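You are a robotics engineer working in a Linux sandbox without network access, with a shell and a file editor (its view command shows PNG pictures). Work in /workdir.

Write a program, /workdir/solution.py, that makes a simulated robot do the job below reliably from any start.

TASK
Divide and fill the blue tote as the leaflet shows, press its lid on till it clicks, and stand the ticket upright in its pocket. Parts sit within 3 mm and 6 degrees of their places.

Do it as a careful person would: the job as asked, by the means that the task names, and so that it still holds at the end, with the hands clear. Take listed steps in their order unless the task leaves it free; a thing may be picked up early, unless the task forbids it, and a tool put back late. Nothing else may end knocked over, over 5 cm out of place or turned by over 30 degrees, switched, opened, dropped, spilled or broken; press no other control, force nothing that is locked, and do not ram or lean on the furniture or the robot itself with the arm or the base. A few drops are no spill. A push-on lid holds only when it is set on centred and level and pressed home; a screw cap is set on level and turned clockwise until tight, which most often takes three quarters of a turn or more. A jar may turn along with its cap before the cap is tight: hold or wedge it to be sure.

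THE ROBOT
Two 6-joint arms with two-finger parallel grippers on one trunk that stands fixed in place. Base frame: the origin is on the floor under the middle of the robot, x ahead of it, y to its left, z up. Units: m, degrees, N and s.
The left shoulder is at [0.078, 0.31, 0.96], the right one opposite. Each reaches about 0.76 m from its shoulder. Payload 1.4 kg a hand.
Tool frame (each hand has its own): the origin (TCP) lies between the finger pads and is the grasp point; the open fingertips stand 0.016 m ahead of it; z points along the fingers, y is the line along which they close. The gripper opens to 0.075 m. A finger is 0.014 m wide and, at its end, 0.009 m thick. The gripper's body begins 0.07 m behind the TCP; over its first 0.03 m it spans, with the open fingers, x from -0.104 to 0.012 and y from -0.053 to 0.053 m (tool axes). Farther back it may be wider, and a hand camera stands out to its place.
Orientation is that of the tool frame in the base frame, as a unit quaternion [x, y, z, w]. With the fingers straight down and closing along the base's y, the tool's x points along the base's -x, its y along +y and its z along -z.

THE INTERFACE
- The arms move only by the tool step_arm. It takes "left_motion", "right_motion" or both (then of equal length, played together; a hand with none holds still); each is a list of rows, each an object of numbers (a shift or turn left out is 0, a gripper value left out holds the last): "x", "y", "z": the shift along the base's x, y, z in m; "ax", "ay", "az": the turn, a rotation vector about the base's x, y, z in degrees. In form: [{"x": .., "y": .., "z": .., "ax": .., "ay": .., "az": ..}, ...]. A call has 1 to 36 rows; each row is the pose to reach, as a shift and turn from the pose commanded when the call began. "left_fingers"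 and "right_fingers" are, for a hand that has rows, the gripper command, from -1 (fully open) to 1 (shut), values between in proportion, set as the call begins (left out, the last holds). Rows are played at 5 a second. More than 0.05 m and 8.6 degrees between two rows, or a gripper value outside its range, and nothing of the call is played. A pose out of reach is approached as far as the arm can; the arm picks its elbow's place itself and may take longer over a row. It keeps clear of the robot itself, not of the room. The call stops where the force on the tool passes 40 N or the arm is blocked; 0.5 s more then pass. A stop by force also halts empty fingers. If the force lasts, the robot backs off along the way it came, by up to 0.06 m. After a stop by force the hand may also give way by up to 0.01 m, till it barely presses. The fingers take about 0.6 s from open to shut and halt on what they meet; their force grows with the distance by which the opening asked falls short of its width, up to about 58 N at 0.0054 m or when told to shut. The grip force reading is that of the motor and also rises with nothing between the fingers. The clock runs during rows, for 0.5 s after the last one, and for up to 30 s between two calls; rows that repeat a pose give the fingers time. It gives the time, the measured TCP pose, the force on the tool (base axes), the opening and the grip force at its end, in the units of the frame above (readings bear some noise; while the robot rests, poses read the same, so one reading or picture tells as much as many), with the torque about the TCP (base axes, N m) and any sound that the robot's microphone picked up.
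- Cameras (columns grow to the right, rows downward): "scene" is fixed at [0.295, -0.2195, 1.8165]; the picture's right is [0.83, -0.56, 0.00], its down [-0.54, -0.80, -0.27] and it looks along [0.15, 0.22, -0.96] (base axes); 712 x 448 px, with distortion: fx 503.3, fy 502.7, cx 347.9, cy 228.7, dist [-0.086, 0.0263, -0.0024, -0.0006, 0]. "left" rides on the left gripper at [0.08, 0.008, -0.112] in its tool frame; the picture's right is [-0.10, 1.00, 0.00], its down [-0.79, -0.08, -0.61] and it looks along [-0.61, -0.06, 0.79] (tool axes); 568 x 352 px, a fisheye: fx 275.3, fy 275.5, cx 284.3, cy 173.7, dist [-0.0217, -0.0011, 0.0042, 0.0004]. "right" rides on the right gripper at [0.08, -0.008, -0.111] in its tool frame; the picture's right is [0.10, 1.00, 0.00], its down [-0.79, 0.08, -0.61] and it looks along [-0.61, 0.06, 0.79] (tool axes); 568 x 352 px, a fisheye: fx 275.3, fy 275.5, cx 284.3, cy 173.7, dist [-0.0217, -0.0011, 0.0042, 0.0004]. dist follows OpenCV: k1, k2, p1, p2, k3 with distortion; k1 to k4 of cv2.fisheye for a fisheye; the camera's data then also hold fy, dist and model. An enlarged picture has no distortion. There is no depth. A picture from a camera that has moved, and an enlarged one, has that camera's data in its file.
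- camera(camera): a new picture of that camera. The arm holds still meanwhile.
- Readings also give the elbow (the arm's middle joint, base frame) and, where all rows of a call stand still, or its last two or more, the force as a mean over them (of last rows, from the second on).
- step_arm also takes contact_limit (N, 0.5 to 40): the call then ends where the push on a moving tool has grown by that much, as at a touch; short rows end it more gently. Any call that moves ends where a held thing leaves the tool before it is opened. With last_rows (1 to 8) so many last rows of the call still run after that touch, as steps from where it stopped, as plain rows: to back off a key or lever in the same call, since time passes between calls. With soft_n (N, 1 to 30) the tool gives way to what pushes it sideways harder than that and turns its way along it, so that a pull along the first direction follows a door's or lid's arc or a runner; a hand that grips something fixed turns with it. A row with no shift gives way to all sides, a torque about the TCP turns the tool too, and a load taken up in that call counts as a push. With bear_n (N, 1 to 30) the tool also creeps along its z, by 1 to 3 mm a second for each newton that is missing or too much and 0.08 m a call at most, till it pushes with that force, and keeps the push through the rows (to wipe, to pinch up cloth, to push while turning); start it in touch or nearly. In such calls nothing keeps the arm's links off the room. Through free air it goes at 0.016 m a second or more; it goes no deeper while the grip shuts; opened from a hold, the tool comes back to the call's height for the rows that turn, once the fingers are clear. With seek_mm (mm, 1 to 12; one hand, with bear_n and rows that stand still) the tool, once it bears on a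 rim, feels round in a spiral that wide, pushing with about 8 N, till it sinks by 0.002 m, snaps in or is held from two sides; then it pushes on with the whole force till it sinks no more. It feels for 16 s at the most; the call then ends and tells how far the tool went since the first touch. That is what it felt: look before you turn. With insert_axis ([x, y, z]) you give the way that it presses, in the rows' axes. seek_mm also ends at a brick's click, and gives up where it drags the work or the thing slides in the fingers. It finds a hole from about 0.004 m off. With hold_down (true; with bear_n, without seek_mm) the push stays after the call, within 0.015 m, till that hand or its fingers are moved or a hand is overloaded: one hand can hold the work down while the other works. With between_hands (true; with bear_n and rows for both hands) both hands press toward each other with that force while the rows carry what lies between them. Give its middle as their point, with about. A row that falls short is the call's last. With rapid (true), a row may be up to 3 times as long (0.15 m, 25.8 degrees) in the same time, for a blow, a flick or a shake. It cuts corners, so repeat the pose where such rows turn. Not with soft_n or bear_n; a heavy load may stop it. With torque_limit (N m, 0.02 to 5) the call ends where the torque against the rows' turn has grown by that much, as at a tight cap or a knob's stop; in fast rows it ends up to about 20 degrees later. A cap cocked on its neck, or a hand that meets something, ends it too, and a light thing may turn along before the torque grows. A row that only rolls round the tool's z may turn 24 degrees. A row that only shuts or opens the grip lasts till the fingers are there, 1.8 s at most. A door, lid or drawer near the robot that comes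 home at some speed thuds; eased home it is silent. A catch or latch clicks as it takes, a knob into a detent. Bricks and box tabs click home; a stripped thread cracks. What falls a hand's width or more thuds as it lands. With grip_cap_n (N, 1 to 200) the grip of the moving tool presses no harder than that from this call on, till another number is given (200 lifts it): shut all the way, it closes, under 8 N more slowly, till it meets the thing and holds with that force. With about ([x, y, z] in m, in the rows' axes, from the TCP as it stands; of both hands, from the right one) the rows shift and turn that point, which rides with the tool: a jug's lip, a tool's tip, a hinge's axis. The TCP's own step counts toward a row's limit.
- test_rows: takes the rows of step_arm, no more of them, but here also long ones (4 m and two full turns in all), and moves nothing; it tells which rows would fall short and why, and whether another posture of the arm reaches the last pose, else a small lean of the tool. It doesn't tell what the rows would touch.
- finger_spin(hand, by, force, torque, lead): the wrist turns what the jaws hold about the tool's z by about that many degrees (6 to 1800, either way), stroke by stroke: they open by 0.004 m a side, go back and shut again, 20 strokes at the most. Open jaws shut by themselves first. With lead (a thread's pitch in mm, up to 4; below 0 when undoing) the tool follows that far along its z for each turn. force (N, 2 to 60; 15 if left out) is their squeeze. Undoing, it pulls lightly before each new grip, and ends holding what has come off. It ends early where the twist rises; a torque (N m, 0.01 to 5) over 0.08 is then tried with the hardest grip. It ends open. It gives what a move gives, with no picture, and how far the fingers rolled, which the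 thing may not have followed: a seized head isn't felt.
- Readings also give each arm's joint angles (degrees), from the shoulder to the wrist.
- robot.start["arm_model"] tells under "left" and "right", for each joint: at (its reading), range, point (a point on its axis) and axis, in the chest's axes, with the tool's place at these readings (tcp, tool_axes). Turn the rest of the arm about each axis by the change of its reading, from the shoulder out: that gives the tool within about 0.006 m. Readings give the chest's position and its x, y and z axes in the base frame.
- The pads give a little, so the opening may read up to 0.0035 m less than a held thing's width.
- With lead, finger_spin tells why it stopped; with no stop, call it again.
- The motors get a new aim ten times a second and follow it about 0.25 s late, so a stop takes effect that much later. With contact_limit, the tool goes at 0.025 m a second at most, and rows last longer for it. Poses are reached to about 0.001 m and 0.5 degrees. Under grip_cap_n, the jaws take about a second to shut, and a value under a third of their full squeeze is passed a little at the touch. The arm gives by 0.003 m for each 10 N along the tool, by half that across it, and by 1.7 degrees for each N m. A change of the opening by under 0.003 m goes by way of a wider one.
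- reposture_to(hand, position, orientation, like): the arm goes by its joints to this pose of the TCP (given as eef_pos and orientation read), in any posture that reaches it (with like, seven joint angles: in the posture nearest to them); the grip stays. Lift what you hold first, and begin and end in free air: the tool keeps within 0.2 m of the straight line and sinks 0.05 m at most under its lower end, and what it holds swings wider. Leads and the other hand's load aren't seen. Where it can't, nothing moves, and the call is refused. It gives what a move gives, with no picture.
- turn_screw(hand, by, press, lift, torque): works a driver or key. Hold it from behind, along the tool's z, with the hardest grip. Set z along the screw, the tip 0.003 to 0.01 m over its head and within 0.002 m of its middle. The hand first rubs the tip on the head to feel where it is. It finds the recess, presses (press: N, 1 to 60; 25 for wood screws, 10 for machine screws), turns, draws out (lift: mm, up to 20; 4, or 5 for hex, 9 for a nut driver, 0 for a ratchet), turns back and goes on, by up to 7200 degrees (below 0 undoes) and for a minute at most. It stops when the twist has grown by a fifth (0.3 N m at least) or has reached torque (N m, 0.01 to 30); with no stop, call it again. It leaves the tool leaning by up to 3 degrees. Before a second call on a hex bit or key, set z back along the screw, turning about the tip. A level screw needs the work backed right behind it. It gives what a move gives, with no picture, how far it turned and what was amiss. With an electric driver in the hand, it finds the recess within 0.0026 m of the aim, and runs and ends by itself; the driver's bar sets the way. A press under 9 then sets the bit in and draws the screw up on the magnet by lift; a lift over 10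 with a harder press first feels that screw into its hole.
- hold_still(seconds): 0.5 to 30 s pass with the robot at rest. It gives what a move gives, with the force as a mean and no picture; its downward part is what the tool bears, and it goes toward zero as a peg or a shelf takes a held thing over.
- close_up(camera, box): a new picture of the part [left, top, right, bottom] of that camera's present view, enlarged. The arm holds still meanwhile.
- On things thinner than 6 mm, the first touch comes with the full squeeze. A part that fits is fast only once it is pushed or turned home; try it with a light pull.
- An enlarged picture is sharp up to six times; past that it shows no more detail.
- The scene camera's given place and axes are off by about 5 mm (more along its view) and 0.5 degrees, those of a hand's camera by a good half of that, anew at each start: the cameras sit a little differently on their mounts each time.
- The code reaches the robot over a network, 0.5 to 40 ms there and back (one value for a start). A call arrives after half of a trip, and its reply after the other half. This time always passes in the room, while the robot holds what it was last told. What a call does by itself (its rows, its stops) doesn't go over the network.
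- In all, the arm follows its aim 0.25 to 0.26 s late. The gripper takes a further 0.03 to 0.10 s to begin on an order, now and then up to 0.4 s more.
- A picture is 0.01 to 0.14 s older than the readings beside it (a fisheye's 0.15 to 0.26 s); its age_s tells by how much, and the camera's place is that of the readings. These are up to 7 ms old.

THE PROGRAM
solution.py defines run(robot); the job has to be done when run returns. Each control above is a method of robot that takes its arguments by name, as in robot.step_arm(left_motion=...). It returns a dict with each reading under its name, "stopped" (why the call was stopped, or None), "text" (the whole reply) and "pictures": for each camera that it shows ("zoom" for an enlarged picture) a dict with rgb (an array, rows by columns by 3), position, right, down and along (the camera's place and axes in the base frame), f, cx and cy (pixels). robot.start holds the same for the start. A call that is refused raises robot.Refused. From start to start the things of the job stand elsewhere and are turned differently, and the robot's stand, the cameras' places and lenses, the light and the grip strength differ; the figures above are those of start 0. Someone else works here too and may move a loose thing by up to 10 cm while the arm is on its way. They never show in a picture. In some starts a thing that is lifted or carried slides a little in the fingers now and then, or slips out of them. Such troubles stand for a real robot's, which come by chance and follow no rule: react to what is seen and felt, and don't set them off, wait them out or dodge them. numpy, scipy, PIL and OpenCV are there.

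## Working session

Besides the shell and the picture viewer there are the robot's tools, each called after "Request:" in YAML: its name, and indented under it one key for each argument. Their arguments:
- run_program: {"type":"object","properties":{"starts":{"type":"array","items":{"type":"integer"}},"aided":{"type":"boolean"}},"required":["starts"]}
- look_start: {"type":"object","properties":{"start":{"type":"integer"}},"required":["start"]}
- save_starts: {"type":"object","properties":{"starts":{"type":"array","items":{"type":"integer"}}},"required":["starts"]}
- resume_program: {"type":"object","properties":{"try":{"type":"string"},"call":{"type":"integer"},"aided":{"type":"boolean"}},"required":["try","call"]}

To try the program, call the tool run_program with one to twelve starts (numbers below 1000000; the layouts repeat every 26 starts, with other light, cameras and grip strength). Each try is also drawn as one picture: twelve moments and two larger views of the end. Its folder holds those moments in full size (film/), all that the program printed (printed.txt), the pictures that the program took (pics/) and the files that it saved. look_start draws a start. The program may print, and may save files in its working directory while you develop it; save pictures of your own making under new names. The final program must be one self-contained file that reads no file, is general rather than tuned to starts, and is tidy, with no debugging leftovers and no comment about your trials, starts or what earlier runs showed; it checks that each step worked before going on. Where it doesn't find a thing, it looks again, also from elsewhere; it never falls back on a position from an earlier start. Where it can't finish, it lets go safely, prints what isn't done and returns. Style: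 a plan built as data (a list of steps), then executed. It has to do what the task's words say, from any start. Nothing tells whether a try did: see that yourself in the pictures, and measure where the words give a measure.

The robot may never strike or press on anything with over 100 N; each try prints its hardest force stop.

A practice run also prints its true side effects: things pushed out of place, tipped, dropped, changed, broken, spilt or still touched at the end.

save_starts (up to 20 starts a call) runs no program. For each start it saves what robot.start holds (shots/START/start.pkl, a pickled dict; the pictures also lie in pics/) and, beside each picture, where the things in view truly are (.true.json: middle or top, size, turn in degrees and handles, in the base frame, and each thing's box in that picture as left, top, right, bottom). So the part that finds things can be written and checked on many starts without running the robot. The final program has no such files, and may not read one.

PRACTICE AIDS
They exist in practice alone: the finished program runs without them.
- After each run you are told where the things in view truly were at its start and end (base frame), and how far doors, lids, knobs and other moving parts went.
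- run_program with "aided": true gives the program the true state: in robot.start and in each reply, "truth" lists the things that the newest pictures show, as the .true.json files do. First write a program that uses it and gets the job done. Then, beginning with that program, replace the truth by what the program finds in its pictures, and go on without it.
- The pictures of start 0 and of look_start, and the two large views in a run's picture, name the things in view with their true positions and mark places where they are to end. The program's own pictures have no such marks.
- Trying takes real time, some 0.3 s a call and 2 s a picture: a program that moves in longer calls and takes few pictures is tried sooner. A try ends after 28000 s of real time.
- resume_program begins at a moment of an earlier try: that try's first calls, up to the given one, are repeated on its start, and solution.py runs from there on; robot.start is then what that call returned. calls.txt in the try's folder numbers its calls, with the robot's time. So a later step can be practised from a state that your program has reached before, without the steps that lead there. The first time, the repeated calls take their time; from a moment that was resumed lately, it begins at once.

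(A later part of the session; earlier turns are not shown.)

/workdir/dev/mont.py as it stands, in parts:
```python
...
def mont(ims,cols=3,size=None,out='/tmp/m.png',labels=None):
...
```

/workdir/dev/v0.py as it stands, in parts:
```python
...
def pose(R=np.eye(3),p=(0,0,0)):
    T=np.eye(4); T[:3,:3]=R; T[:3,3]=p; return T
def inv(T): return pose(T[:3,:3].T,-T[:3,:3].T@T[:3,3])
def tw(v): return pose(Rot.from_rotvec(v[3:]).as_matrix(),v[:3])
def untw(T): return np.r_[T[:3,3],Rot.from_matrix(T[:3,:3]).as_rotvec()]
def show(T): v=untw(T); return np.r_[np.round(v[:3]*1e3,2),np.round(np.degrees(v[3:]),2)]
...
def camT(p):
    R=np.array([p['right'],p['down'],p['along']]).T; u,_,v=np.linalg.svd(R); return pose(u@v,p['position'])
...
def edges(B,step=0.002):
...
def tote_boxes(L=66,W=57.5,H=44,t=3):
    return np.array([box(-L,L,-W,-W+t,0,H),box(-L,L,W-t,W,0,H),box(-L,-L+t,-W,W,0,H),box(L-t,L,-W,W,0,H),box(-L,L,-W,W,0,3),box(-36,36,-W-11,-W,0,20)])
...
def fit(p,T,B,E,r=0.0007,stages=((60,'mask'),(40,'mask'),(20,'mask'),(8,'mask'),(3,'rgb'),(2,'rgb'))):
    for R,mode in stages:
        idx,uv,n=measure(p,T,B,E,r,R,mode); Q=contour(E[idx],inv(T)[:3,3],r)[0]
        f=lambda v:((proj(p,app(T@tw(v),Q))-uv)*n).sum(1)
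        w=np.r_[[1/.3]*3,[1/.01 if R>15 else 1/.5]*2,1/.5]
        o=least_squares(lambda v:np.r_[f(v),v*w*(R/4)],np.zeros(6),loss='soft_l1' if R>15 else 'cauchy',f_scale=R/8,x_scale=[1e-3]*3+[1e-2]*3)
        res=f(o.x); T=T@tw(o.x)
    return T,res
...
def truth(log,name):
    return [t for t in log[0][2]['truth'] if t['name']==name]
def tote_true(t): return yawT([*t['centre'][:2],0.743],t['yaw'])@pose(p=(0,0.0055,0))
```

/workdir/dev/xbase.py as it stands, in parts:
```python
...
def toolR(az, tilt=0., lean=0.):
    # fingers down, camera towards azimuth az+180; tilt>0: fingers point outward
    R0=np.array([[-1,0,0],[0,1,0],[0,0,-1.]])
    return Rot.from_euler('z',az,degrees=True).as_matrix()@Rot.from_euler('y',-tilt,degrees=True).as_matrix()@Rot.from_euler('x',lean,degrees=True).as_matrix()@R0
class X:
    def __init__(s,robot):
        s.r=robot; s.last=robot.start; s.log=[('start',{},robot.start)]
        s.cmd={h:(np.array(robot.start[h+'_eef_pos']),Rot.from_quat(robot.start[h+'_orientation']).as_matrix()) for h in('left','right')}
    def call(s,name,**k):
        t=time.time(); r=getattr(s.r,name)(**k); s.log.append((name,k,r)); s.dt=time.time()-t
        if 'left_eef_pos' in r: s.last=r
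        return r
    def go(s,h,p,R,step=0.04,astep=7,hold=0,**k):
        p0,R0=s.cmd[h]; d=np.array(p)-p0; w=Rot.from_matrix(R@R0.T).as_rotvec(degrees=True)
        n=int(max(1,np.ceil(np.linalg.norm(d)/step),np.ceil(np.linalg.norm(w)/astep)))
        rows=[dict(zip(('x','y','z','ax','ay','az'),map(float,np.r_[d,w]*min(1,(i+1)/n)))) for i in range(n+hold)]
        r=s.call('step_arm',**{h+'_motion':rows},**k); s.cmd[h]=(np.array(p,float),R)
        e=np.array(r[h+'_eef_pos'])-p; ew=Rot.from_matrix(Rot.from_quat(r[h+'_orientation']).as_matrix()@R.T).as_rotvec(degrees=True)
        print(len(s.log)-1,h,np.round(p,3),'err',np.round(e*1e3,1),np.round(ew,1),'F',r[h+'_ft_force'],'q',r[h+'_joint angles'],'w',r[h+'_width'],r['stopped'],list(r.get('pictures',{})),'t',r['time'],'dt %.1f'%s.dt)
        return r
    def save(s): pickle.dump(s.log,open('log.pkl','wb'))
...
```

View /tmp/m.png

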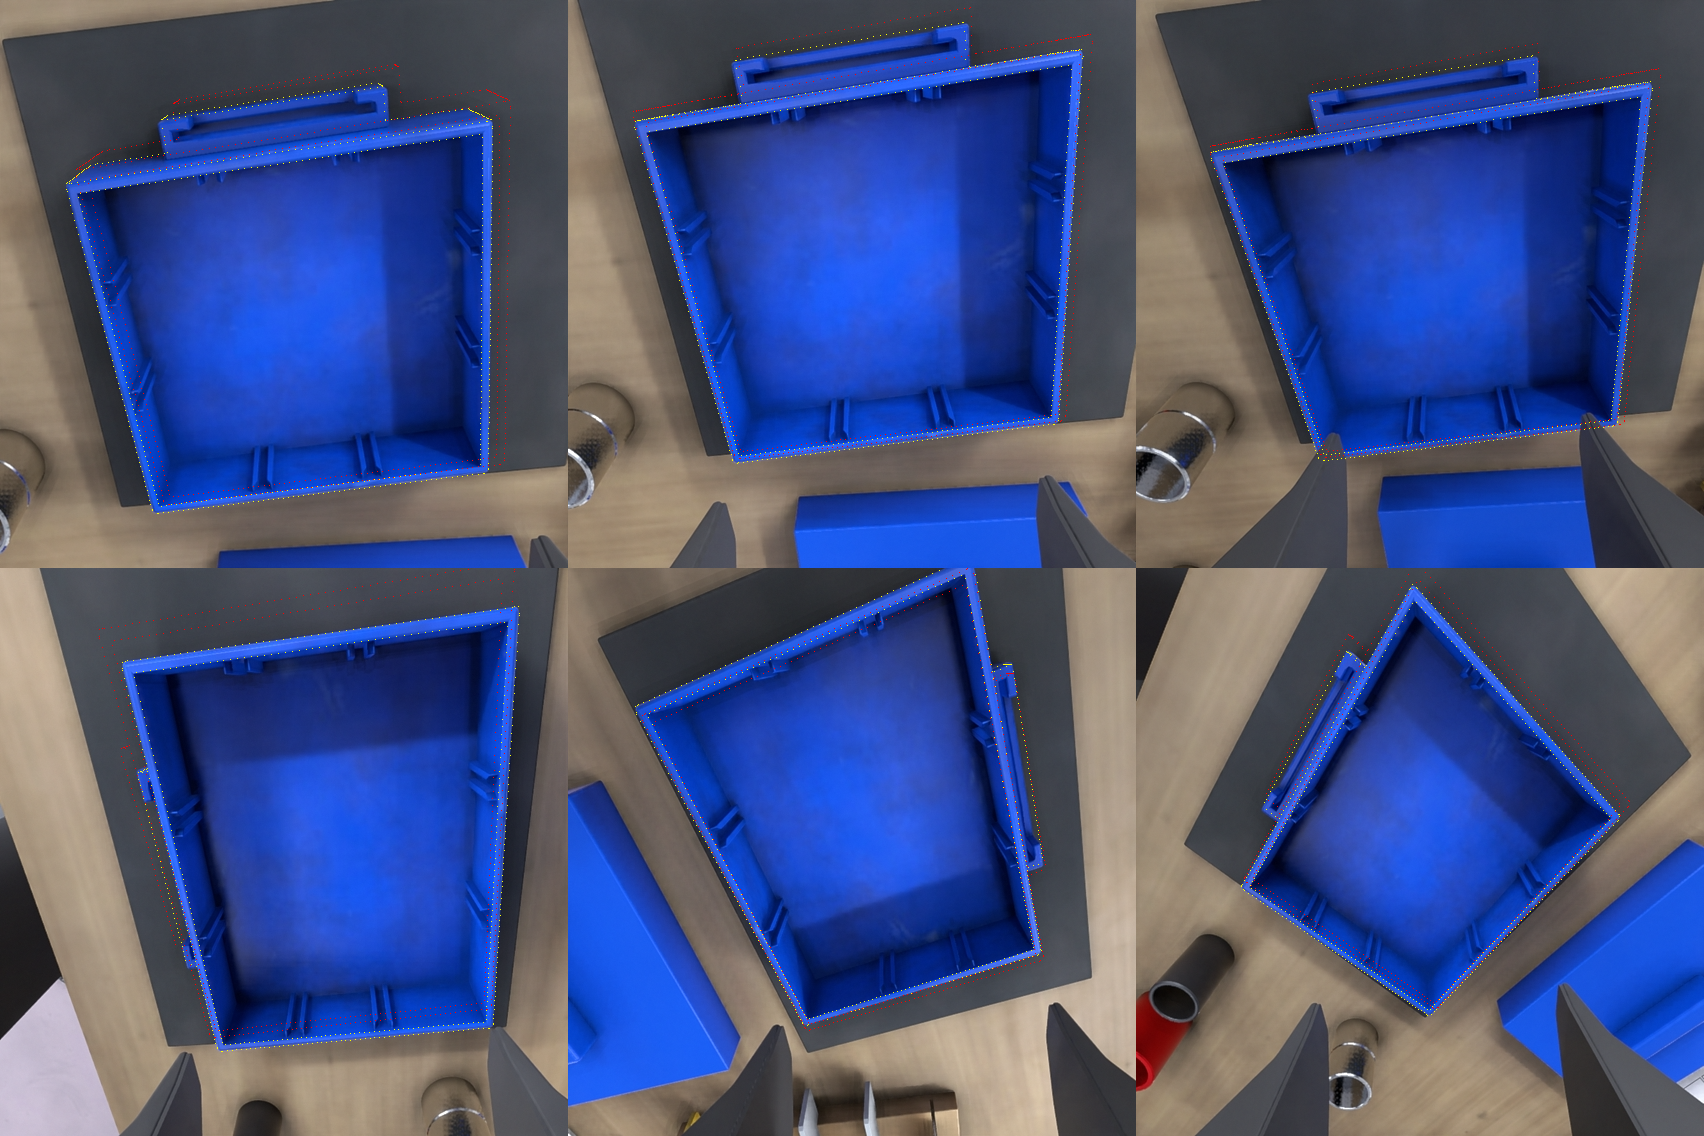

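```bash
cd /workdir; cat > dev/k0.py <<'E'
import numpy as np
from scipy.spatial.transform import Rotation as Rot
KIN=dict(L1=0.264,L2=0.25224,A2=13.76,L3=0.074,L4=0.166,OX=0.0446,R0=0.02)
def ry(a): c,s=np.cos(a),np.sin(a); return np.array([[c,0,s],[0,1,0],[-s,0,c]])
def rz(a): c,s=np.cos(a),np.sin(a); return np.array([[c,-s,0],[s,c,0],[0,0,1]])
def rx(a): c,s=np.cos(a),np.sin(a); return np.array([[1,0,0],[0,c,-s],[0,s,c]])
def fk(h,q,K=KIN):
    sg=1 if h=='left' else -1; q=np.radians(q)
    R=rz(-sg*q[0]); p=np.array([0.06,0.3*sg,0.96])+R@[K['R0'],0,0]
    p=p+R@ry(q[1])@[0,0,K['L1']]+R@ry(q[1]+q[2]-np.radians(K['A2']))@[0,0,K['L2']]
    R=R@ry(q[1]+q[2]+q[3]); p=p+R@[0,0,K['L3']]
    R=R@rx(-sg*(q[4]-np.pi/2))@rz(-sg*q[5]); p=p+R@[K['OX'],0,K['L4']]
    T=np.eye(4); T[:3,:3]=R; T[:3,3]=p; return T
def q6(r,h): q=r[h+'_joint angles']; return np.array([q[0],q[1],q[3],q[4],q[5],q[6]])
def readT(r,h):
    T=np.eye(4); T[:3,:3]=Rot.from_quat(r[h+'_orientation']).as_matrix(); T[:3,3]=r[h+'_eef_pos']; return T
def ik(h,T,K=KIN):
    sg=1 if h=='left' else -1; R=T[:3,:3]
    W=T[:3,3]-R@[K['OX'],0,K['L4']]-[0.06,0.3*sg,0.96]; a=np.arctan2(W[1],W[0]); M=rz(-a)@R
    s=np.arctan2(M[0,2],M[2,2])%(2*np.pi); b=-np.arcsin(M[1,2]); N=(ry(s)@rx(b)).T@M; c=np.arctan2(N[1,0],N[0,0])
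    x=np.hypot(W[0],W[1])-K['R0']-K['L3']*np.sin(s); z=W[2]-K['L3']*np.cos(s)
    e=np.arccos(np.clip((x*x+z*z-K['L1']**2-K['L2']**2)/(2*K['L1']*K['L2']),-1,1))
    q2=np.arctan2(x,z)-np.arctan2(K['L2']*np.sin(e),K['L1']+K['L2']*np.cos(e)); q3=e+np.radians(K['A2'])
    return np.degrees([-sg*a,q2,q3,s-q2-q3,np.pi/2-sg*b,-sg*c])
E
cat > dev/t2.py <<'E'
from v0 import *; from k0 import *
np.set_printoptions(suppress=True,linewidth=200,precision=5)
D=[]
for run in ('004','005'):
    log=pickle.load(open(f'/workdir/runs/{run}_start18/log.pkl','rb'))
    for n,k,r in log:
        if n=='step_arm': D+=[(h,r) for h in('left','right') if h+'_motion' in k]
for s in range(26):
    r=pickle.load(open(f'/workdir/shots/{s}/start.pkl','rb')); D+=[('left',r),('right',r)]
keys=list(KIN)
def f(v): 
    K=dict(zip(keys,v)); return np.array([untw(inv(fk(h,q6(r,h),K))@readT(r,h))*[1e3,1e3,1e3,57.3,57.3,57.3] for h,r in D])
print(f(list(KIN.values())).std(0),f(list(KIN.values())).mean(0))
o=least_squares(lambda v:f(v).ravel(),list(KIN.values())); print(dict(zip(keys,o.x)),f(o.x).std(0))
print(np.array([ik(h,readT(r,h))-q6(r,h) for h,r in D]).std(0))
# camera in tool, per start
for h in('left','right'):
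  A=[]
  for s in range(26):
    r=pickle.load(open(f'/workdir/shots/{s}/start.pkl','rb')); A.append(show(inv(readT(r,h))@camT(r['pictures'][h])))
  print(h,np.mean(A,0),np.std(A,0))
print([ (r['pictures']['left']['cx'],r['pictures']['left']['dist'][0]) for r in [pickle.load(open(f'/workdir/shots/{s}/start.pkl','rb')) for s in range(4)]])
E
cd dev; python3 t2.py
```

```text
[0.67297 0.58543 0.64901 0.06531 0.07784 0.07911] [-0.64712  0.08832  0.23864  0.00904  0.00464 -0.01057]
{'L1': np.float64(0.26394080605265197), 'L2': np.float64(0.25184597304172723), 'A2': np.float64(13.835642833562042), 'L3': np.float64(0.07472038666642786), 'L4': np.float64(0.16581543017951184), 'OX': np.float64(0.043888442238581654), 'R0': np.float64(0.020287712049994328)} [0.6601  0.58689 0.64667 0.06531 0.07784 0.07911]
[0.12238 0.17163 0.28777 0.18302 0.06483 0.13347]
left [  79.92577    7.61846 -111.02962  -28.42615  -31.34231   91.76346] [1.06564 0.73214 0.95158 0.08204 0.10066 0.06474]
right [  80.16885   -7.90615 -112.09731  -30.57577  -27.72077   81.10038] [0.7761  1.1122  0.70446 0.08932 0.08048 0.09784]
[(284.3, np.float64(-0.0217)), (284.3, np.float64(-0.0217)), (284.3, np.float64(-0.0217)), (284.3, np.float64(-0.0217))]
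```

```bash
cd /workdir; cat > dev/x3.py <<'E'
def gq(x,h,q,hold=1,**k):
    T=fk(h,q); return x.go(h,T[:3,3],T[:3,:3],hold=hold,**k)
def run(robot):
    x=X(robot); T={t['name']:t for t in robot.start['truth']}
    c=np.array(T['blue tote']['centre']); h='left'
    x.go(h,c+[0.0,0,0.2],toolR(-10,5),astep=5)
    x.go(h,c+[0.02,0,0.1],toolR(-10,5),hold=2)
    M=np.eye(4); M[:3,3],M[:3,:3]=x.cmd[h]; q0=ik(h,M)
    rng=np.random.default_rng(0)
    def shot(): x.call('close_up',camera=h,box=[130,0,438,180])
    shot()
    for i in range(3): gq(x,h,q0,hold=4); shot()
    x.call('hold_still',seconds=5); shot()
    seq=list(np.arange(0.2,2.01,0.2))+list(np.arange(1.8,-2.01,-0.2))+list(np.arange(-1.8,0.01,0.2))
    for a in seq: gq(x,h,q0+a*np.array([1,1,-1,1,1,1.]),hold=1); shot()
    d=np.zeros(6)
    for i in range(60):
        d=np.clip(d+rng.normal(size=6)*rng.choice([0.2,0.6,2.0]),-3,3)
        gq(x,h,q0+d,hold=1); shot()
    x.save()
E
cat dev/xbase.py dev/k0.py dev/x3.py > solution.py
```

```text
(no output)
```

Request:
run_program:
  starts: [18,2]
  aided: true

```text
start 18: the program ran to its end; ended at 131 s after 211 calls; force stops 0; side effects: none; picture: runs/006_start18/film.png
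truly, at the start (base frame, m): blue tote middle [0.382, 0.128, 0.765], turned -88.0 degrees; long divider middle [0.446, 0.329, 0.765], turned -99.0 degrees; short divider middle [0.521, 0.317, 0.765], turned -99.0 degrees; long divider middle [0.484, 0.323, 0.765], turned -99.0 degrees; short divider middle [0.559, 0.311, 0.765], turned -99.0 degrees; blacked spacer tube middle [0.635, -0.193, 0.77], turned 34.0 degrees; blacked spacer tube middle [0.356, -0.229, 0.77], turned -65.0 degrees; blacked spacer tube middle [0.335, -0.009, 0.77], turned -22.0 degrees; grooved chrome ferrule middle [0.566, -0.066, 0.77], turned -119.0 degrees; grooved chrome ferrule middle [0.439, -0.003, 0.77], turned -73.0 degrees; grooved chrome ferrule middle [0.437, -0.062, 0.77], turned -71.0 degrees; anodised grip sleeve middle [0.523, -0.163, 0.77], turned -128.0 degrees; anodised grip sleeve middle [0.33, -0.071, 0.77], turned 74.0 degrees; anodised grip sleeve middle [0.434, -0.13, 0.77], turned -47.0 degrees; batch ticket middle [0.409, 0.335, 0.768], turned -99.0 degrees; tote lid middle [0.557, 0.147, 0.767], turned -92.0 degrees
truly, at the end (base frame, m): blue tote middle [0.382, 0.128, 0.765], turned -88.0 degrees; long divider middle [0.446, 0.329, 0.765], turned -99.0 degrees; short divider middle [0.521, 0.317, 0.765], turned -99.0 degrees; long divider middle [0.484, 0.323, 0.765], turned -99.0 degrees; short divider middle [0.559, 0.311, 0.765], turned -99.0 degrees; blacked spacer tube middle [0.635, -0.193, 0.77], turned 34.0 degrees; blacked spacer tube middle [0.356, -0.229, 0.77], turned -65.0 degrees; blacked spacer tube middle [0.335, -0.009, 0.77], turned -22.0 degrees; grooved chrome ferrule middle [0.566, -0.066, 0.77], turned -119.0 degrees; grooved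 chrome ferrule middle [0.439, -0.003, 0.77], turned -73.0 degrees; grooved chrome ferrule middle [0.437, -0.062, 0.77], turned -71.0 degrees; anodised grip sleeve middle [0.523, -0.163, 0.77], turned -128.0 degrees; anodised grip sleeve middle [0.33, -0.071, 0.77], turned 74.0 degrees; anodised grip sleeve middle [0.434, -0.13, 0.77], turned -47.0 degrees; batch ticket middle [0.409, 0.335, 0.768], turned -99.0 degrees; tote lid middle [0.557, 0.147, 0.767], turned -92.0 degrees
 q [28.5, 30.4, 0.0, 83.7, 57.8, 88.8, 17.3] w 0.0749 None [] t 111.7 dt 0.7
182 left [0.396 0.102 0.893] err [ 0.4 -2.1  1.1] [-0.   0.6  0.8] F [4.3, -2.1, -0.1] q [28.6, 30.3, 0.0, 85.0, 57.0, 88.9, 14.9] w 0.0749 None [] t 113.5 dt 1.1
184 left [0.382 0.107 0.873] err [ 5.9 -2.1 11.3] [-0.5 -1.9  0.5] F [-0.2, 0.4, 1.4] q [28.6, 31.2, 0.0, 86.0, 57.6, 88.7, 15.0] w 0.0749 None [] t 114.5 dt 0.6
186 left [0.383 0.109 0.88 ] err [-1.9 -0.7 -2. ] [0.4 0.3 0.1] F [5.6, -2.3, 0.5] q [28.6, 31.1, 0.0, 87.6, 57.5, 88.7, 14.2] w 0.0749 None [] t 116.4 dt 0.7
188 left [0.382 0.108 0.881] err [-1.2 -0.  -4. ] [0.6 0.3 0.6] F [2.4, -1.5, 0.5] q [28.5, 31.1, 0.0, 87.7, 57.5, 88.7, 14.2] w 0.0749 None [] t 117.5 dt 0.5
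190 left [0.383 0.107 0.881] err [-2.4  0.6 -3.4] [0.5 0.3 0.4] F [3.5, -2.3, 0.2] q [28.6, 31.1, 0.0, 87.8, 57.2, 88.7, 14.2] w 0.0749 None [] t 118.5 dt 0.4
192 left [0.386 0.107 0.879] err [ 3.  -2.   2.2] [-0.2 -0.6 -0.2] F [-4.6, 1.3, -0.3] q [28.5, 31.6, 0.0, 86.3, 57.3, 88.5, 14.4] w 0.0749 None [] t 120.4 dt 0.7
194 left [0.385 0.106 0.879] err [ 3.9 -2.4  3. ] [-0.3 -0.6  0.2] F [-3.8, 2.6, 0.0] q [28.5, 31.6, 0.0, 86.1, 57.3, 88.5, 14.4] w 0.0749 None [] t 121.4 dt 0.5
196 left [0.386 0.106 0.881] err [ 2.7 -1.8  0.3] [-0.3 -0.1  0.2] F [-0.5, 0.7, -0.3] q [28.5, 31.6, 0.0, 86.1, 57.3, 88.5, 14.4] w 0.0749 None [] t 122.4 dt 0.4
198 left [0.387 0.108 0.882] err [ 2.9 -3.9  1.1] [-0.4 -0.1  0.3] F [2.8, -2.2, 1.4] q [28.2, 31.5, 0.0, 86.1, 57.3, 88.5, 14.2] w 0.0749 None [] t 124.2 dt 0.7
200 left [0.389 0.105 0.885] err [-0.5 -0.2 -1.5] [0.1 0.7 0.5] F [-1.3, 0.2, -1.2] q [28.4, 31.5, 0.0, 85.7, 57.9, 88.7, 14.1] w 0.0749 None [] t 126.1 dt 0.7
202 left [0.39  0.105 0.885] err [-0.2  0.6  0.9] [-0.2  0.5  0.5] F [-1.0, 0.4, -1.6] q [28.4, 31.5, 0.0, 85.2, 58.1, 88.7, 14.1] w 0.0749 None [] t 127.1 dt 0.6
204 left [0.393 0.106 0.888] err [-1.9 -1.7 -1.7] [ 0.5  1.1 -0.1] F [-0.8, 0.3, -1.2] q [28.2, 31.5, 0.0, 85.0, 58.1, 88.6, 14.1] w 0.0749 None [] t 128.1 dt 0.6
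206 left [0.392 0.107 0.882] err [ 0.2 -1.6  4.3] [ 0.4  0.3 -0.5] F [2.2, -0.7, 0.8] q [28.0, 31.5, 0.0, 85.0, 58.0, 88.6, 14.4] w 0.0749 None [] t 129.1 dt 0.4
208 left [0.386 0.106 0.869] err [2.  0.6 4.8] [ 0.  -0.2  0.7] F [1.8, -1.4, 0.5] q [28.3, 31.6, 0.0, 87.7, 55.6, 88.6, 13.5] w 0.0749 None [] t 130.1 dt 0.4
210 left [0.407 0.107 0.883] err [-3.5  0.1 -0.8] [ 0.7  1.3 -0.2] F [-1.7, -0.3, -2.1] q [27.1, 31.5, 0.0, 85.9, 54.7, 88.4, 13.5] w 0.0749 None [] t 131.1 dt 0.4

start 2: the program ran to its end; ended at 128 s after 211 calls; force stops 0; side effects: none; picture: runs/006_start2/film.png
truly, at the start (base frame, m): blue tote middle [0.372, 0.063, 0.765], turned -3.0 degrees; long divider middle [0.355, 0.266, 0.765], turned -95.0 degrees; short divider middle [0.431, 0.258, 0.765], turned -95.0 degrees; long divider middle [0.393, 0.262, 0.765], turned -95.0 degrees; short divider middle [0.469, 0.255, 0.765], turned -95.0 degrees; blacked spacer tube middle [0.399, -0.188, 0.77], turned 169.0 degrees; blacked spacer tube middle [0.388, -0.099, 0.77], turned 46.0 degrees; blacked spacer tube middle [0.333, -0.132, 0.77], turned 115.0 degrees; grooved chrome ferrule middle [0.405, -0.358, 0.77], turned 140.0 degrees; grooved chrome ferrule middle [0.342, -0.367, 0.77], turned 125.0 degrees; grooved chrome ferrule middle [0.299, -0.285, 0.77], turned 142.0 degrees; anodised grip sleeve middle [0.457, -0.172, 0.77], turned 98.0 degrees; anodised grip sleeve middle [0.32, -0.211, 0.77], turned 78.0 degrees; anodised grip sleeve middle [0.61, -0.228, 0.77], turned 177.0 degrees; batch ticket middle [0.318, 0.269, 0.768], turned -95.0 degrees; tote lid middle [0.543, 0.039, 0.767], turned -178.0 degrees
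truly, at the end (base frame, m): blue tote middle [0.372, 0.063, 0.765], turned -3.0 degrees; long divider middle [0.355, 0.266, 0.765], turned -95.0 degrees; short divider middle [0.431, 0.258, 0.765], turned -95.0 degrees; long divider middle [0.393, 0.262, 0.765], turned -95.0 degrees; short divider middle [0.469, 0.255, 0.765], turned -95.0 degrees; blacked spacer tube middle [0.399, -0.188, 0.77], turned 169.0 degrees; blacked spacer tube middle [0.388, -0.099, 0.77], turned 46.0 degrees; blacked spacer tube middle [0.333, -0.132, 0.77], turned 115.0 degrees; grooved chrome ferrule middle [0.405, -0.358, 0.77], turned 140.0 degrees; grooved chrome ferrule middle [0.342, -0.367, 0.77], turned 125.0 degrees; grooved chrome ferrule middle [0.299, -0.285, 0.77], turned 142.0 degrees; anodised grip sleeve middle [0.457, -0.172, 0.77], turned 98.0 degrees; anodised grip sleeve middle [0.32, -0.211, 0.77], turned 78.0 degrees; anodised grip sleeve middle [0.61, -0.228, 0.77], turned 177.0 degrees; batch ticket middle [0.318, 0.269, 0.768], turned -95.0 degrees; tote lid middle [0.543, 0.039, 0.767], turned -178.0 degrees
 0.7] F [1.7, -1.8, -0.5] q [37.0, 36.1, 0.0, 76.3, 60.3, 89.6, 25.8] w 0.075 None [] t 111.3 dt 0.4
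182 left [0.381 0.037 0.894] err [-1.7  0.2 -7.6] [0.5 0.7 0.7] F [1.9, -1.9, 0.2] q [37.1, 36.1, 0.0, 77.3, 59.6, 89.7, 23.4] w 0.075 None [] t 112.2 dt 0.4
184 left [0.368 0.044 0.873] err [ 3.  -3.4  7.3] [-0.6 -1.5  0.3] F [-0.1, 0.6, 2.9] q [37.1, 36.9, 0.0, 77.9, 60.5, 89.5, 23.4] w 0.075 None [] t 113.2 dt 0.9
186 left [0.37  0.046 0.881] err [-0.4 -1.3 -3. ] [ 0.5 -0.1  0.5] F [1.8, -0.9, 0.6] q [36.9, 36.8, 0.0, 78.5, 60.9, 89.5, 22.7] w 0.075 None [] t 114.2 dt 0.4
188 left [0.368 0.046 0.882] err [-0.3 -0.3 -5.1] [0.6 0.  0.7] F [2.5, -2.4, 0.3] q [37.0, 36.8, 0.0, 78.9, 60.9, 89.5, 22.7] w 0.075 None [] t 115.2 dt 0.7
190 left [0.369 0.044 0.882] err [-2.3  0.8 -1. ] [1.  0.6 0.4] F [-1.8, 2.8, -0.9] q [37.1, 36.8, 0.0, 78.1, 62.0, 89.5, 22.7] w 0.075 None [] t 117.1 dt 1.2
192 left [0.371 0.044 0.879] err [-0.   0.8  6.7] [ 0.3 -0.  -0. ] F [-0.7, 0.3, -1.2] q [36.8, 36.8, 0.0, 76.8, 62.5, 89.3, 22.9] w 0.075 None [] t 118.1 dt 0.4
194 left [0.371 0.043 0.879] err [-0.5 -0.9  6. ] [0.3 0.  0.3] F [-0.7, 1.1, -0.1] q [37.0, 36.8, 0.0, 76.8, 62.5, 89.4, 22.9] w 0.075 None [] t 119.1 dt 0.4
196 left [0.372 0.043 0.882] err [-1.3 -0.1  3.3] [0.2 0.5 0.3] F [-2.7, 1.8, -0.1] q [36.9, 36.9, 0.0, 76.8, 62.2, 89.4, 22.9] w 0.075 None [] t 120.9 dt 1.0
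198 left [0.373 0.045 0.883] err [-1.2 -1.6  2.1] [0.3 0.3 0.1] F [-1.7, 1.5, -0.6] q [36.9, 36.8, 0.0, 76.8, 62.2, 89.6, 22.7] w 0.075 None [] t 121.9 dt 0.4
200 left [0.374 0.042 0.886] err [-2.3 -0.8  0.9] [0.4 0.5 0.6] F [-1.4, 1.0, -0.1] q [37.0, 36.8, 0.0, 76.5, 62.0, 89.6, 22.7] w 0.075 None [] t 122.8 dt 0.6
202 left [0.376 0.042 0.886] err [-3.3 -0.4  1.2] [0.3 0.7 0.7] F [-2.3, 0.9, -1.5] q [37.0, 36.8, 0.0, 76.5, 62.0, 89.6, 22.7] w 0.075 None [] t 123.8 dt 0.3
204 left [0.379 0.042 0.89 ] err [-1.6 -1.4 -1.2] [ 0.6  0.3 -0.2] F [3.3, -2.9, 0.2] q [36.7, 36.8, 0.0, 75.9, 61.9, 89.4, 22.6] w 0.075 None [] t 124.8 dt 0.5
206 left [0.378 0.043 0.883] err [ 1.5 -1.1  3.9] [ 0.3 -0.3 -0.5] F [0.0, -1.8, 0.9] q [36.4, 36.8, 0.0, 76.3, 61.3, 89.4, 22.8] w 0.075 None [] t 125.8 dt 0.5
208 left [0.372 0.043 0.87 ] err [ 3.7 -0.9  6. ] [-0.  -0.5  0.6] F [1.3, -0.3, 1.2] q [36.7, 36.9, 0.0, 78.7, 59.0, 89.3, 21.7] w 0.075 None [] t 126.8 dt 0.5
210 left [0.393 0.041 0.885] err [-4.3 -0.  -1.9] [ 1.2  0.9 -0.3] F [-5.8, 3.7, -2.1] q [35.7, 36.8, 0.0, 77.4, 58.2, 89.4, 21.9] w 0.075 None [] t 127.8 dt 0.5
```

```bash
cd /workdir; sed -i 's/^        print(len(s.log)-1,h/        if s.verbose: print(len(s.log)-1,h/; s/^class X:/class X:\n    verbose=False/' dev/xbase.py; python3 -c "import matplotlib; print(matplotlib.__version__)"; cat > dev/t3.py <<'E'
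from v0 import *; from k0 import *; import sys
np.set_printoptions(suppress=True,linewidth=200,precision=2)
for run in sys.argv[1:]:
    log=pickle.load(open(f'/workdir/runs/{run}/log.pkl','rb')); Tw=tote_true(truth(log,'blue tote')[0]); B=tote_boxes(); E=edges(B); h='left'
    cmd=readT(log[0][2],h); rows=[]; T=None; Tprev=None
    for n,k,r in log[1:]:
        if n=='step_arm':
            w=k[h+'_motion'][-1]; cmd=pose(Rot.from_rotvec([w['ax'],w['ay'],w['az']],degrees=True).as_matrix()@cmd[:3,:3],cmd[:3,3]+[w['x'],w['y'],w['z']])
        if n!='close_up': 
            last=r; continue
        p=r['pictures']['zoom']
        if T is None: T,res=fit(p,inv(camT(p))@Tw,B,E)
        else: T,res=fit(p,inv(camT(p))@Tprev@T,B,E,stages=((12,'mask'),(6,'mask'),(3,'rgb'),(2,'rgb')))
        Tprev=camT(p)
        rows.append(dict(cmd=cmd,q=q6(last,h),read=readT(last,h),cam=camT(p),true=Tw@inv(T),t=last['time'],n=len(res),F=last[h+'_ft_force'],tq=last[h+'_ft_torque'],chest=last['chest position']))
    pickle.dump(rows,open(f'/workdir/dev/{run}.pkl','wb'))
E
cd dev; python3 t3.py 006_start18 006_start2; cat > plot.py <<'E'
import numpy as np,cv2
COL=[(200,0,0),(0,140,0),(0,0,220),(160,0,160),(0,150,150),(0,0,0)]
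def plot(series,title='',w=560,h=230,xy=False):
    im=np.full((h,w,3),255,np.uint8)
    S=[np.asarray(s) if xy else np.c_[np.arange(len(s)),s] for s in series]; A=np.vstack(S); lo,hi=A.min(0),A.max(0)+1e-9
    for k,s in enumerate(S):
        u=np.c_[40+(s[:,0]-lo[0])/(hi[0]-lo[0])*(w-50),h-15-(s[:,1]-lo[1])/(hi[1]-lo[1])*(h-35)].astype(np.int32)
        if xy!='dots': cv2.polylines(im,[u],False,COL[k%6],1,cv2.LINE_AA)
        for q in u: cv2.circle(im,tuple(int(a) for a in q),1,COL[k%6],-1)
    if lo[1]<0<hi[1]: y=int(h-15+lo[1]/(hi[1]-lo[1])*(h-35)); cv2.line(im,(40,y),(w,y),(190,190,190),1)
    for t,p in ((title,(100,12)),('%.2f'%hi[1],(0,24)),('%.2f'%lo[1],(0,h-15)),('%.2f'%lo[0],(40,h-2)),('%.2f'%hi[0],(w-50,h-2))): cv2.putText(im,t,p,0,0.4,(0,0,0),1)
    return im
E
cat > t4.py <<'E'
from v0 import *; from k0 import *; from plot import *; from mont import mont
ims=[]
R=pickle.load(open('006_start18.pkl','rb')); h='left'
ch=pose(p=np.array(R[0]['chest'])-[0,0,.96]); print([r['chest'] for r in R[:5]])
Tm=[inv(r['read'])@r['cam'] for r in R]; Tm=Tm[0]@tw(np.mean([untw(inv(Tm[0])@t) for t in Tm],0)); print(show(Tm))
qc=np.array([ik(h,inv(ch)@r['cmd']) for r in R]); qr=np.array([ik(h,inv(ch)@r['cam']@inv(Tm)) for r in R]); q=np.array([r['q'] for r in R]); qt=np.array([ik(h,inv(ch)@r['true']@inv(Tm)) for r in R])
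print((qr-q).mean(0),(qr-q).std(0))
for j in range(6):
    ims+=[plot([qc[:,j]-qc[0,j],qr[:,j]-qc[0,j]],f'j{j} cmd(blue) read(green)'),plot([qr[:,j]-qc[:,j]],'read-cmd'),plot([qt[:,j]-qr[:,j]],'true-read')]
mont(ims,3)
E
python3 t4.py
```

```text
[[-0.0004, 0.001, 0.9595], [-0.0004, 0.001, 0.9595], [-0.0004, 0.001, 0.9595], [-0.0004, 0.001, 0.9595], [-0.0004, 0.001, 0.9595]]
[  79.8     7.9  -111.04  -28.45  -31.37   91.77]
[ 0.08117192  0.33192215 -0.56334481  0.24685648  0.0024331   0.089298  ] [0.0921505  0.14559169 0.26455459 0.16805979 0.05111146 0.11045252]Traceback (most recent call last):
  File "<string>", line 1, in <module>
    import matplotlib; print(matplotlib.__version__)
    ^^^^^^^^^^^^^^^^^
ModuleNotFoundError: No module named 'matplotlib'
```

View /tmp/m.png

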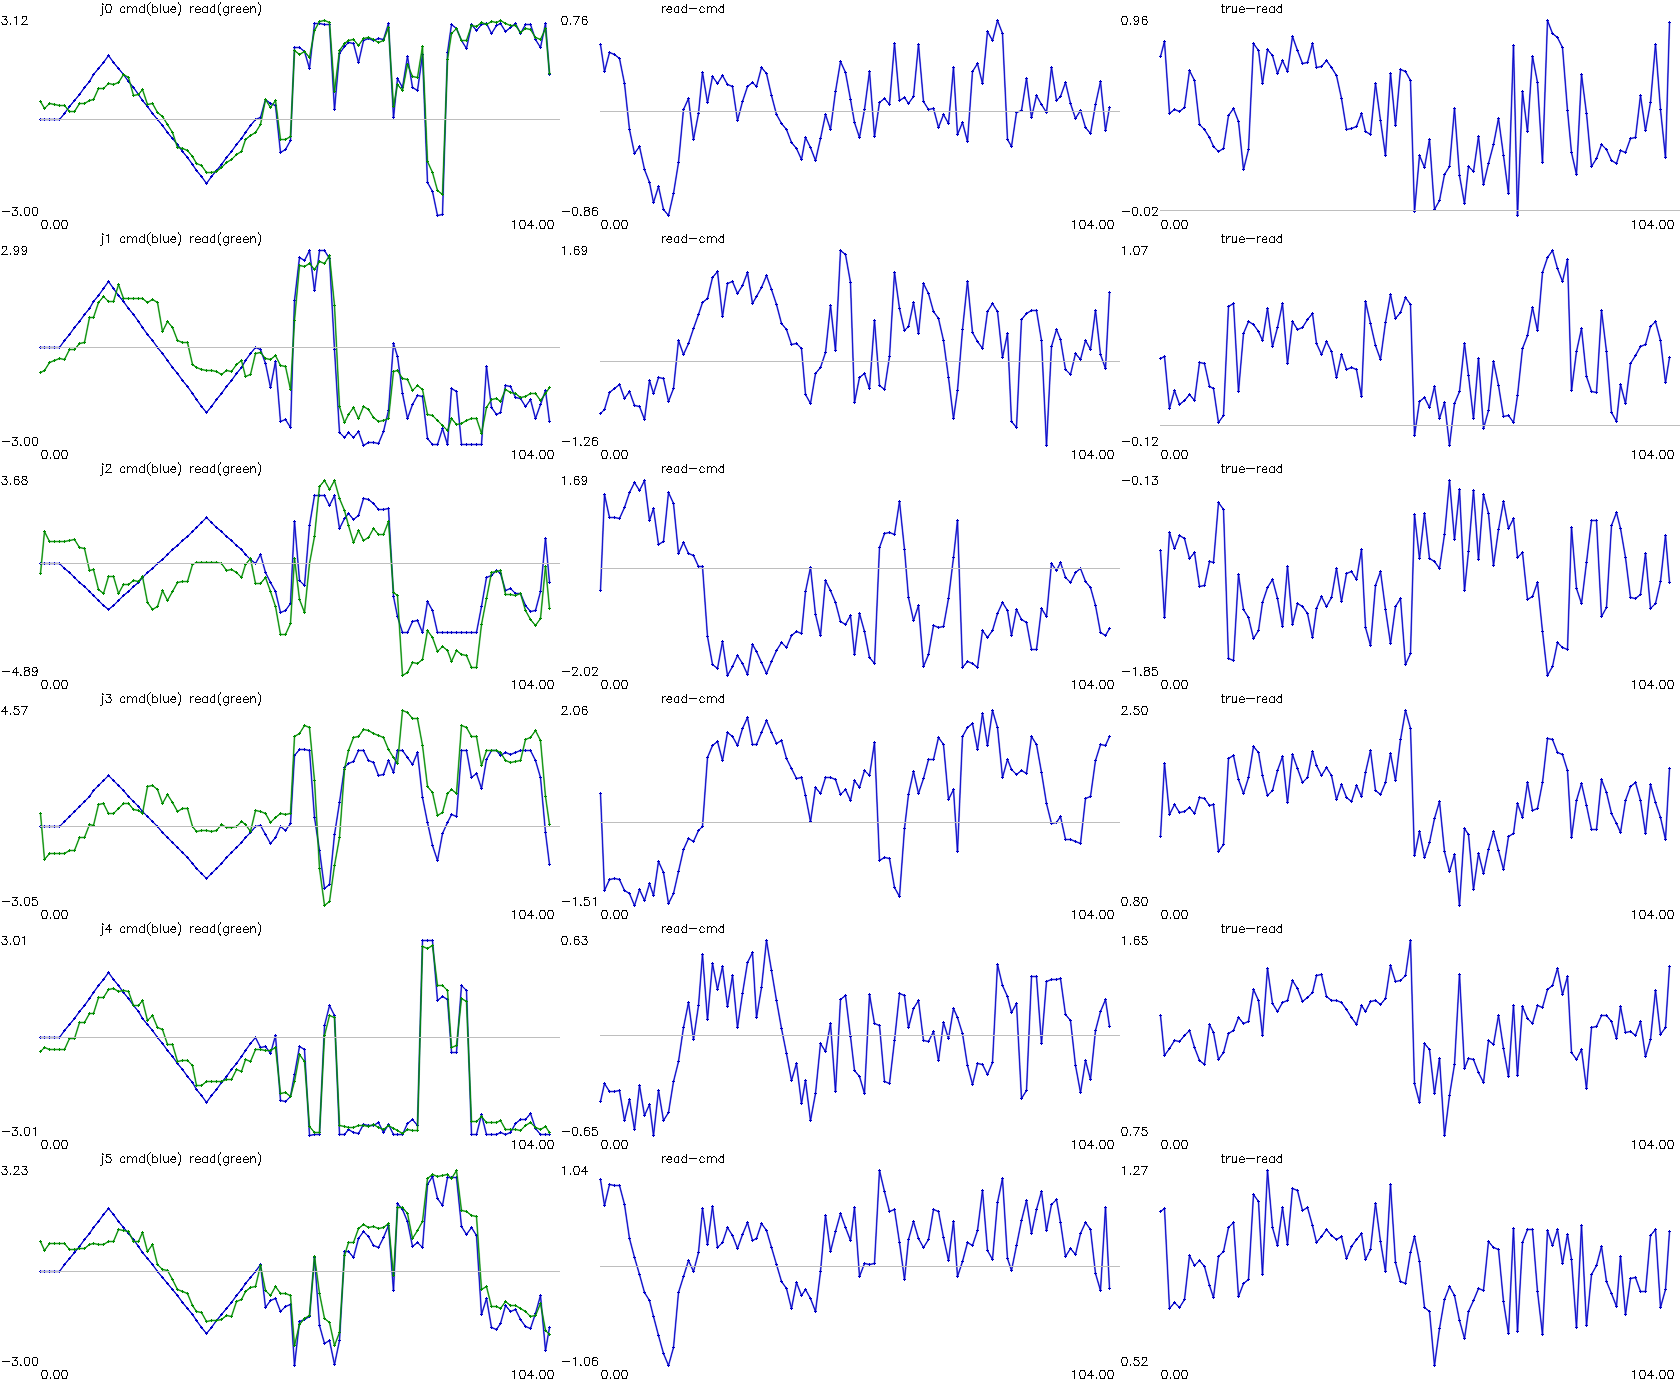

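```bash
cd /workdir/dev; cat > t4.py <<'E'
from v0 import *; from k0 import *; from plot import *; from mont import mont
import sys
np.set_printoptions(suppress=True,linewidth=200,precision=2)
ims=[]
R=pickle.load(open(sys.argv[1]+'.pkl','rb')); h='left'
Tm=[inv(r['read'])@r['cam'] for r in R]; Tm=Tm[0]@tw(np.mean([untw(inv(Tm[0])@t) for t in Tm],0)); print(show(Tm))
qc=np.array([ik(h,r['cmd']) for r in R]);  q=np.array([r['q'] for r in R]); qt=np.array([ik(h,r['true']@inv(Tm)) for r in R])
for j in range(6):
    ims+=[plot([qc[:,j]-qc[0,j],q[:,j]-qc[0,j]],f'j{j} cmd(blue) read(green)'),plot([q[:,j]-qc[:,j]],'read-cmd'),plot([qt[:,j]-q[:,j]],'true-read')]
mont(ims,3)
for i in range(46): print(i,R[i]['t'],qc[i]-qc[0],q[i]-qc[0],(R[i]['read'][:3,3]-R[i]['cmd'][:3,3])*1e3)
E
python3 t4.py 006_start18
```

```text
[  79.8     7.9  -111.04  -28.45  -31.37   91.77]
0 2.7 [0. 0. 0. 0. 0. 0.] [ 0.7  -0.86  0.02  0.16 -0.33  1.06] [-1.7 -6.6  5.2]
1 5.3 [0. 0. 0. 0. 0. 0.] [ 0.5  -0.86  1.52 -1.24 -0.33  0.86] [-3.4 -3.4 -1.8]
2 7.7 [0. 0. 0. 0. 0. 0.] [ 0.3  -0.86  1.52 -1.24 -0.33  0.66] [-3.4 -2.6 -0.6]
3 10.1 [0. 0. 0. 0. 0. 0.] [ 0.3  -0.76  1.52 -1.24 -0.33  0.66] [-3.5 -2.4 -1. ]
4 15.7 [0. 0. 0. 0. 0. 0.] [ 0.3  -0.66  1.52 -1.24 -0.33  0.66] [-3.1 -3.  -2.7]
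5 16.6 [ 0.2  0.2 -0.2  0.2  0.2  0.2] [ 0.3  -0.66  1.52 -1.24 -0.33  0.66] [-2.55 -2.21 -2.25]
6 17.6 [ 0.4  0.4 -0.4  0.4  0.4  0.4] [ 0.3  -0.36  1.42 -1.04 -0.03  0.66] [-2.91  0.28 -2.4 ]
7 18.6 [ 0.6  0.6 -0.6  0.6  0.6  0.6] [ 0.3  -0.36  1.42 -1.04 -0.03  0.66] [-2.36  1.07 -1.95]
8 19.6 [ 0.8  0.8 -0.8  0.8  0.8  0.8] [ 0.5  -0.06  0.82 -0.44  0.37  0.76] [-1.91  1.75 -1.5 ]
9 20.6 [ 1.  1. -1.  1.  1.  1.] [ 0.5  -0.06  0.82 -0.44  0.37  0.76] [-1.35  2.54 -0.95]
10 21.6 [ 1.2  1.2 -1.2  1.2  1.2  1.2] [ 0.6   0.54  0.22 -0.04  0.77  0.76] [ 2.11  2.82 -2.41]
11 22.6 [ 1.4  1.4 -1.4  1.4  1.4  1.4] [ 0.6   0.54  0.12 -0.04  0.77  0.76] [ 2.46  3.3  -2.06]
12 23.6 [ 1.6  1.6 -1.6  1.6  1.6  1.6] [ 0.9   0.74 -0.18  0.36  1.17  0.96] [ 0.73  2.98 -1.12]
13 24.6 [ 1.8  1.8 -1.8  1.8  1.8  1.8] [ 1.    0.94 -0.28  0.36  1.17  0.96] [ 0.89  4.25 -1.48]
14 25.6 [ 2.  2. -2.  2.  2.  2.] [ 1.3   1.44 -0.88  0.76  1.47  1.06] [ 2.75  3.13 -1.93]
15 26.6 [ 1.8  1.8 -1.8  1.8  1.8  1.8] [ 1.2   1.44 -0.88  0.66  1.47  1.06] [ 2.49  2.55 -2.38]
16 27.6 [ 1.6  1.6 -1.6  1.6  1.6  1.6] [ 1.1   1.44 -0.88  0.66  1.47  1.16] [ 1.93  2.88 -1.52]
17 29.5 [ 1.4  1.4 -1.4  1.4  1.4  1.4] [ 1.3   1.44 -0.88  0.96  1.47  1.26] [ 0.26  0.4  -2.26]
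18 30.6 [ 1.2  1.2 -1.2  1.2  1.2  1.2] [ 1.1   1.34 -0.88  0.96  1.37  1.16] [ 1.81  1.62 -2.41]
19 31.7 [ 1.  1. -1.  1.  1.  1.] [ 1.    1.44 -0.88  0.96  1.07  1.16] [ 1.35  1.04 -3.05]
20 32.7 [ 0.8  0.8 -0.8  0.8  0.8  0.8] [ 1.    1.34 -0.88  0.86  1.07  1.16] [ 0.89  0.05 -3.4 ]
21 33.7 [ 0.6  0.6 -0.6  0.6  0.6  0.6] [ 0.9   1.34 -0.38  0.56  1.07  1.16] [-2.36 -0.73 -5.55]
22 35.7 [ 0.4  0.4 -0.4  0.4  0.4  0.4] [ 0.6   1.34 -1.58  1.56  0.67  0.86] [ 0.29 -1.22 -0.4 ]
23 36.7 [ 0.2  0.2 -0.2  0.2  0.2  0.2] [ 0.5   1.14 -1.58  1.46  0.67  0.86] [ 1.15 -1.51 -0.45]
24 37.7 [0. 0. 0. 0. 0. 0.] [ 0.2   1.04 -1.58  1.46  0.27  0.16] [ 1.4 -1.7 -1.5]
25 38.7 [-0.2 -0.2  0.2 -0.2 -0.2 -0.2] [ 0.1   0.44 -1.08  1.06  0.17  0.16] [ 0.86 -1.29  1.65]
26 39.7 [-0.4 -0.4  0.4 -0.4 -0.4 -0.4] [-0.2   0.44 -1.08  1.06 -0.23  0.06] [ 1.32 -1.39  0.1 ]
27 40.7 [-0.6 -0.6  0.6 -0.6 -0.6 -0.6] [-0.3   0.44 -1.08  1.06 -0.23 -0.14] [ 1.58 -2.18  1.34]
28 41.7 [-0.8 -0.8  0.8 -0.8 -0.8 -0.8] [-0.8   0.04 -0.58  0.56 -0.73 -0.44] [ 1.94 -0.18  0.69]
29 42.7 [-1. -1.  1. -1. -1. -1.] [-0.9  -0.06 -0.58  0.56 -0.73 -0.54] [ 1.41 -1.58 -0.27]
30 43.7 [-1.2 -1.2  1.2 -1.2 -1.2 -1.2] [-1.   -0.06 -0.58  0.56 -0.73 -0.64] [-0.12  0.42 -0.73]
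31 44.7 [-1.4 -1.4  1.4 -1.4 -1.4 -1.4] [-1.1  -0.56 -0.18  0.26 -0.83 -1.04] [ 1.15 -1.59  0.22]
32 45.7 [-1.6 -1.6  1.6 -1.6 -1.6 -1.6] [-1.4  -0.86  0.22 -0.14 -1.43 -1.34] [-0.47 -1.59 -0.14]
33 46.7 [-1.8 -1.8  1.8 -1.8 -1.8 -1.8] [-1.5  -0.86  0.22 -0.14 -1.43 -1.34] [-0.7 -2.1 -0.3]
34 47.7 [-2. -2.  2. -2. -2. -2.] [-1.7  -0.86  0.22 -0.14 -1.43 -1.64] [ 0.38 -0.3  -0.16]
35 48.7 [-1.8 -1.8  1.8 -1.8 -1.8 -1.8] [-1.7  -0.96  0.22 -0.14 -1.43 -1.54] [0.8 0.3 0.4]
36 49.7 [-1.6 -1.6  1.6 -1.6 -1.6 -1.6] [-1.6  -0.96  0.22 -0.14 -1.43 -1.54] [1.13 0.91 0.86]
37 50.7 [-1.4 -1.4  1.4 -1.4 -1.4 -1.4] [-1.5  -0.86 -0.08  0.16 -1.33 -1.54] [1.75 0.01 2.92]
38 52.5 [-1.2 -1.2  1.2 -1.2 -1.2 -1.2] [-1.3  -0.86 -0.08 -0.14 -1.33 -1.44] [ 3.28 -0.78  2.57]
39 53.6 [-1. -1.  1. -1. -1. -1.] [-1.2  -0.86 -0.08 -0.14 -1.33 -1.44] [ 3.41 -0.48  3.03]
40 54.7 [-0.8 -0.8  0.8 -0.8 -0.8 -0.8] [-1.1  -0.86  0.02 -0.14 -1.03 -0.94] [2.54 0.02 3.29]
41 55.8 [-0.6 -0.6  0.6 -0.6 -0.6 -0.6] [-0.9  -0.86  0.02  0.06 -1.03 -0.84] [1.88 0.62 3.54]
42 56.8 [-0.4 -0.4  0.4 -0.4 -0.4 -0.4] [-0.6  -0.86  0.02  0.06 -0.73 -0.64] [2.22 0.71 4.5 ]
43 57.8 [-0.2 -0.2  0.2 -0.2 -0.2 -0.2] [-0.5  -0.86  0.02  0.06 -0.73 -0.54] [2.26 0.51 3.65]
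44 58.8 [ 0.  0. -0.  0.  0.  0.] [-0.1  -0.36 -0.48  0.46 -0.33 -0.24] [ 2.9 -0.3  4.1]
45 60.0 [ 0.08 -0.08  0.38  0.06 -0.32  0.22] [-0.1  -0.46 -0.38  0.46 -0.33  0.26] [ 4.5  -1.12  4.89]
```

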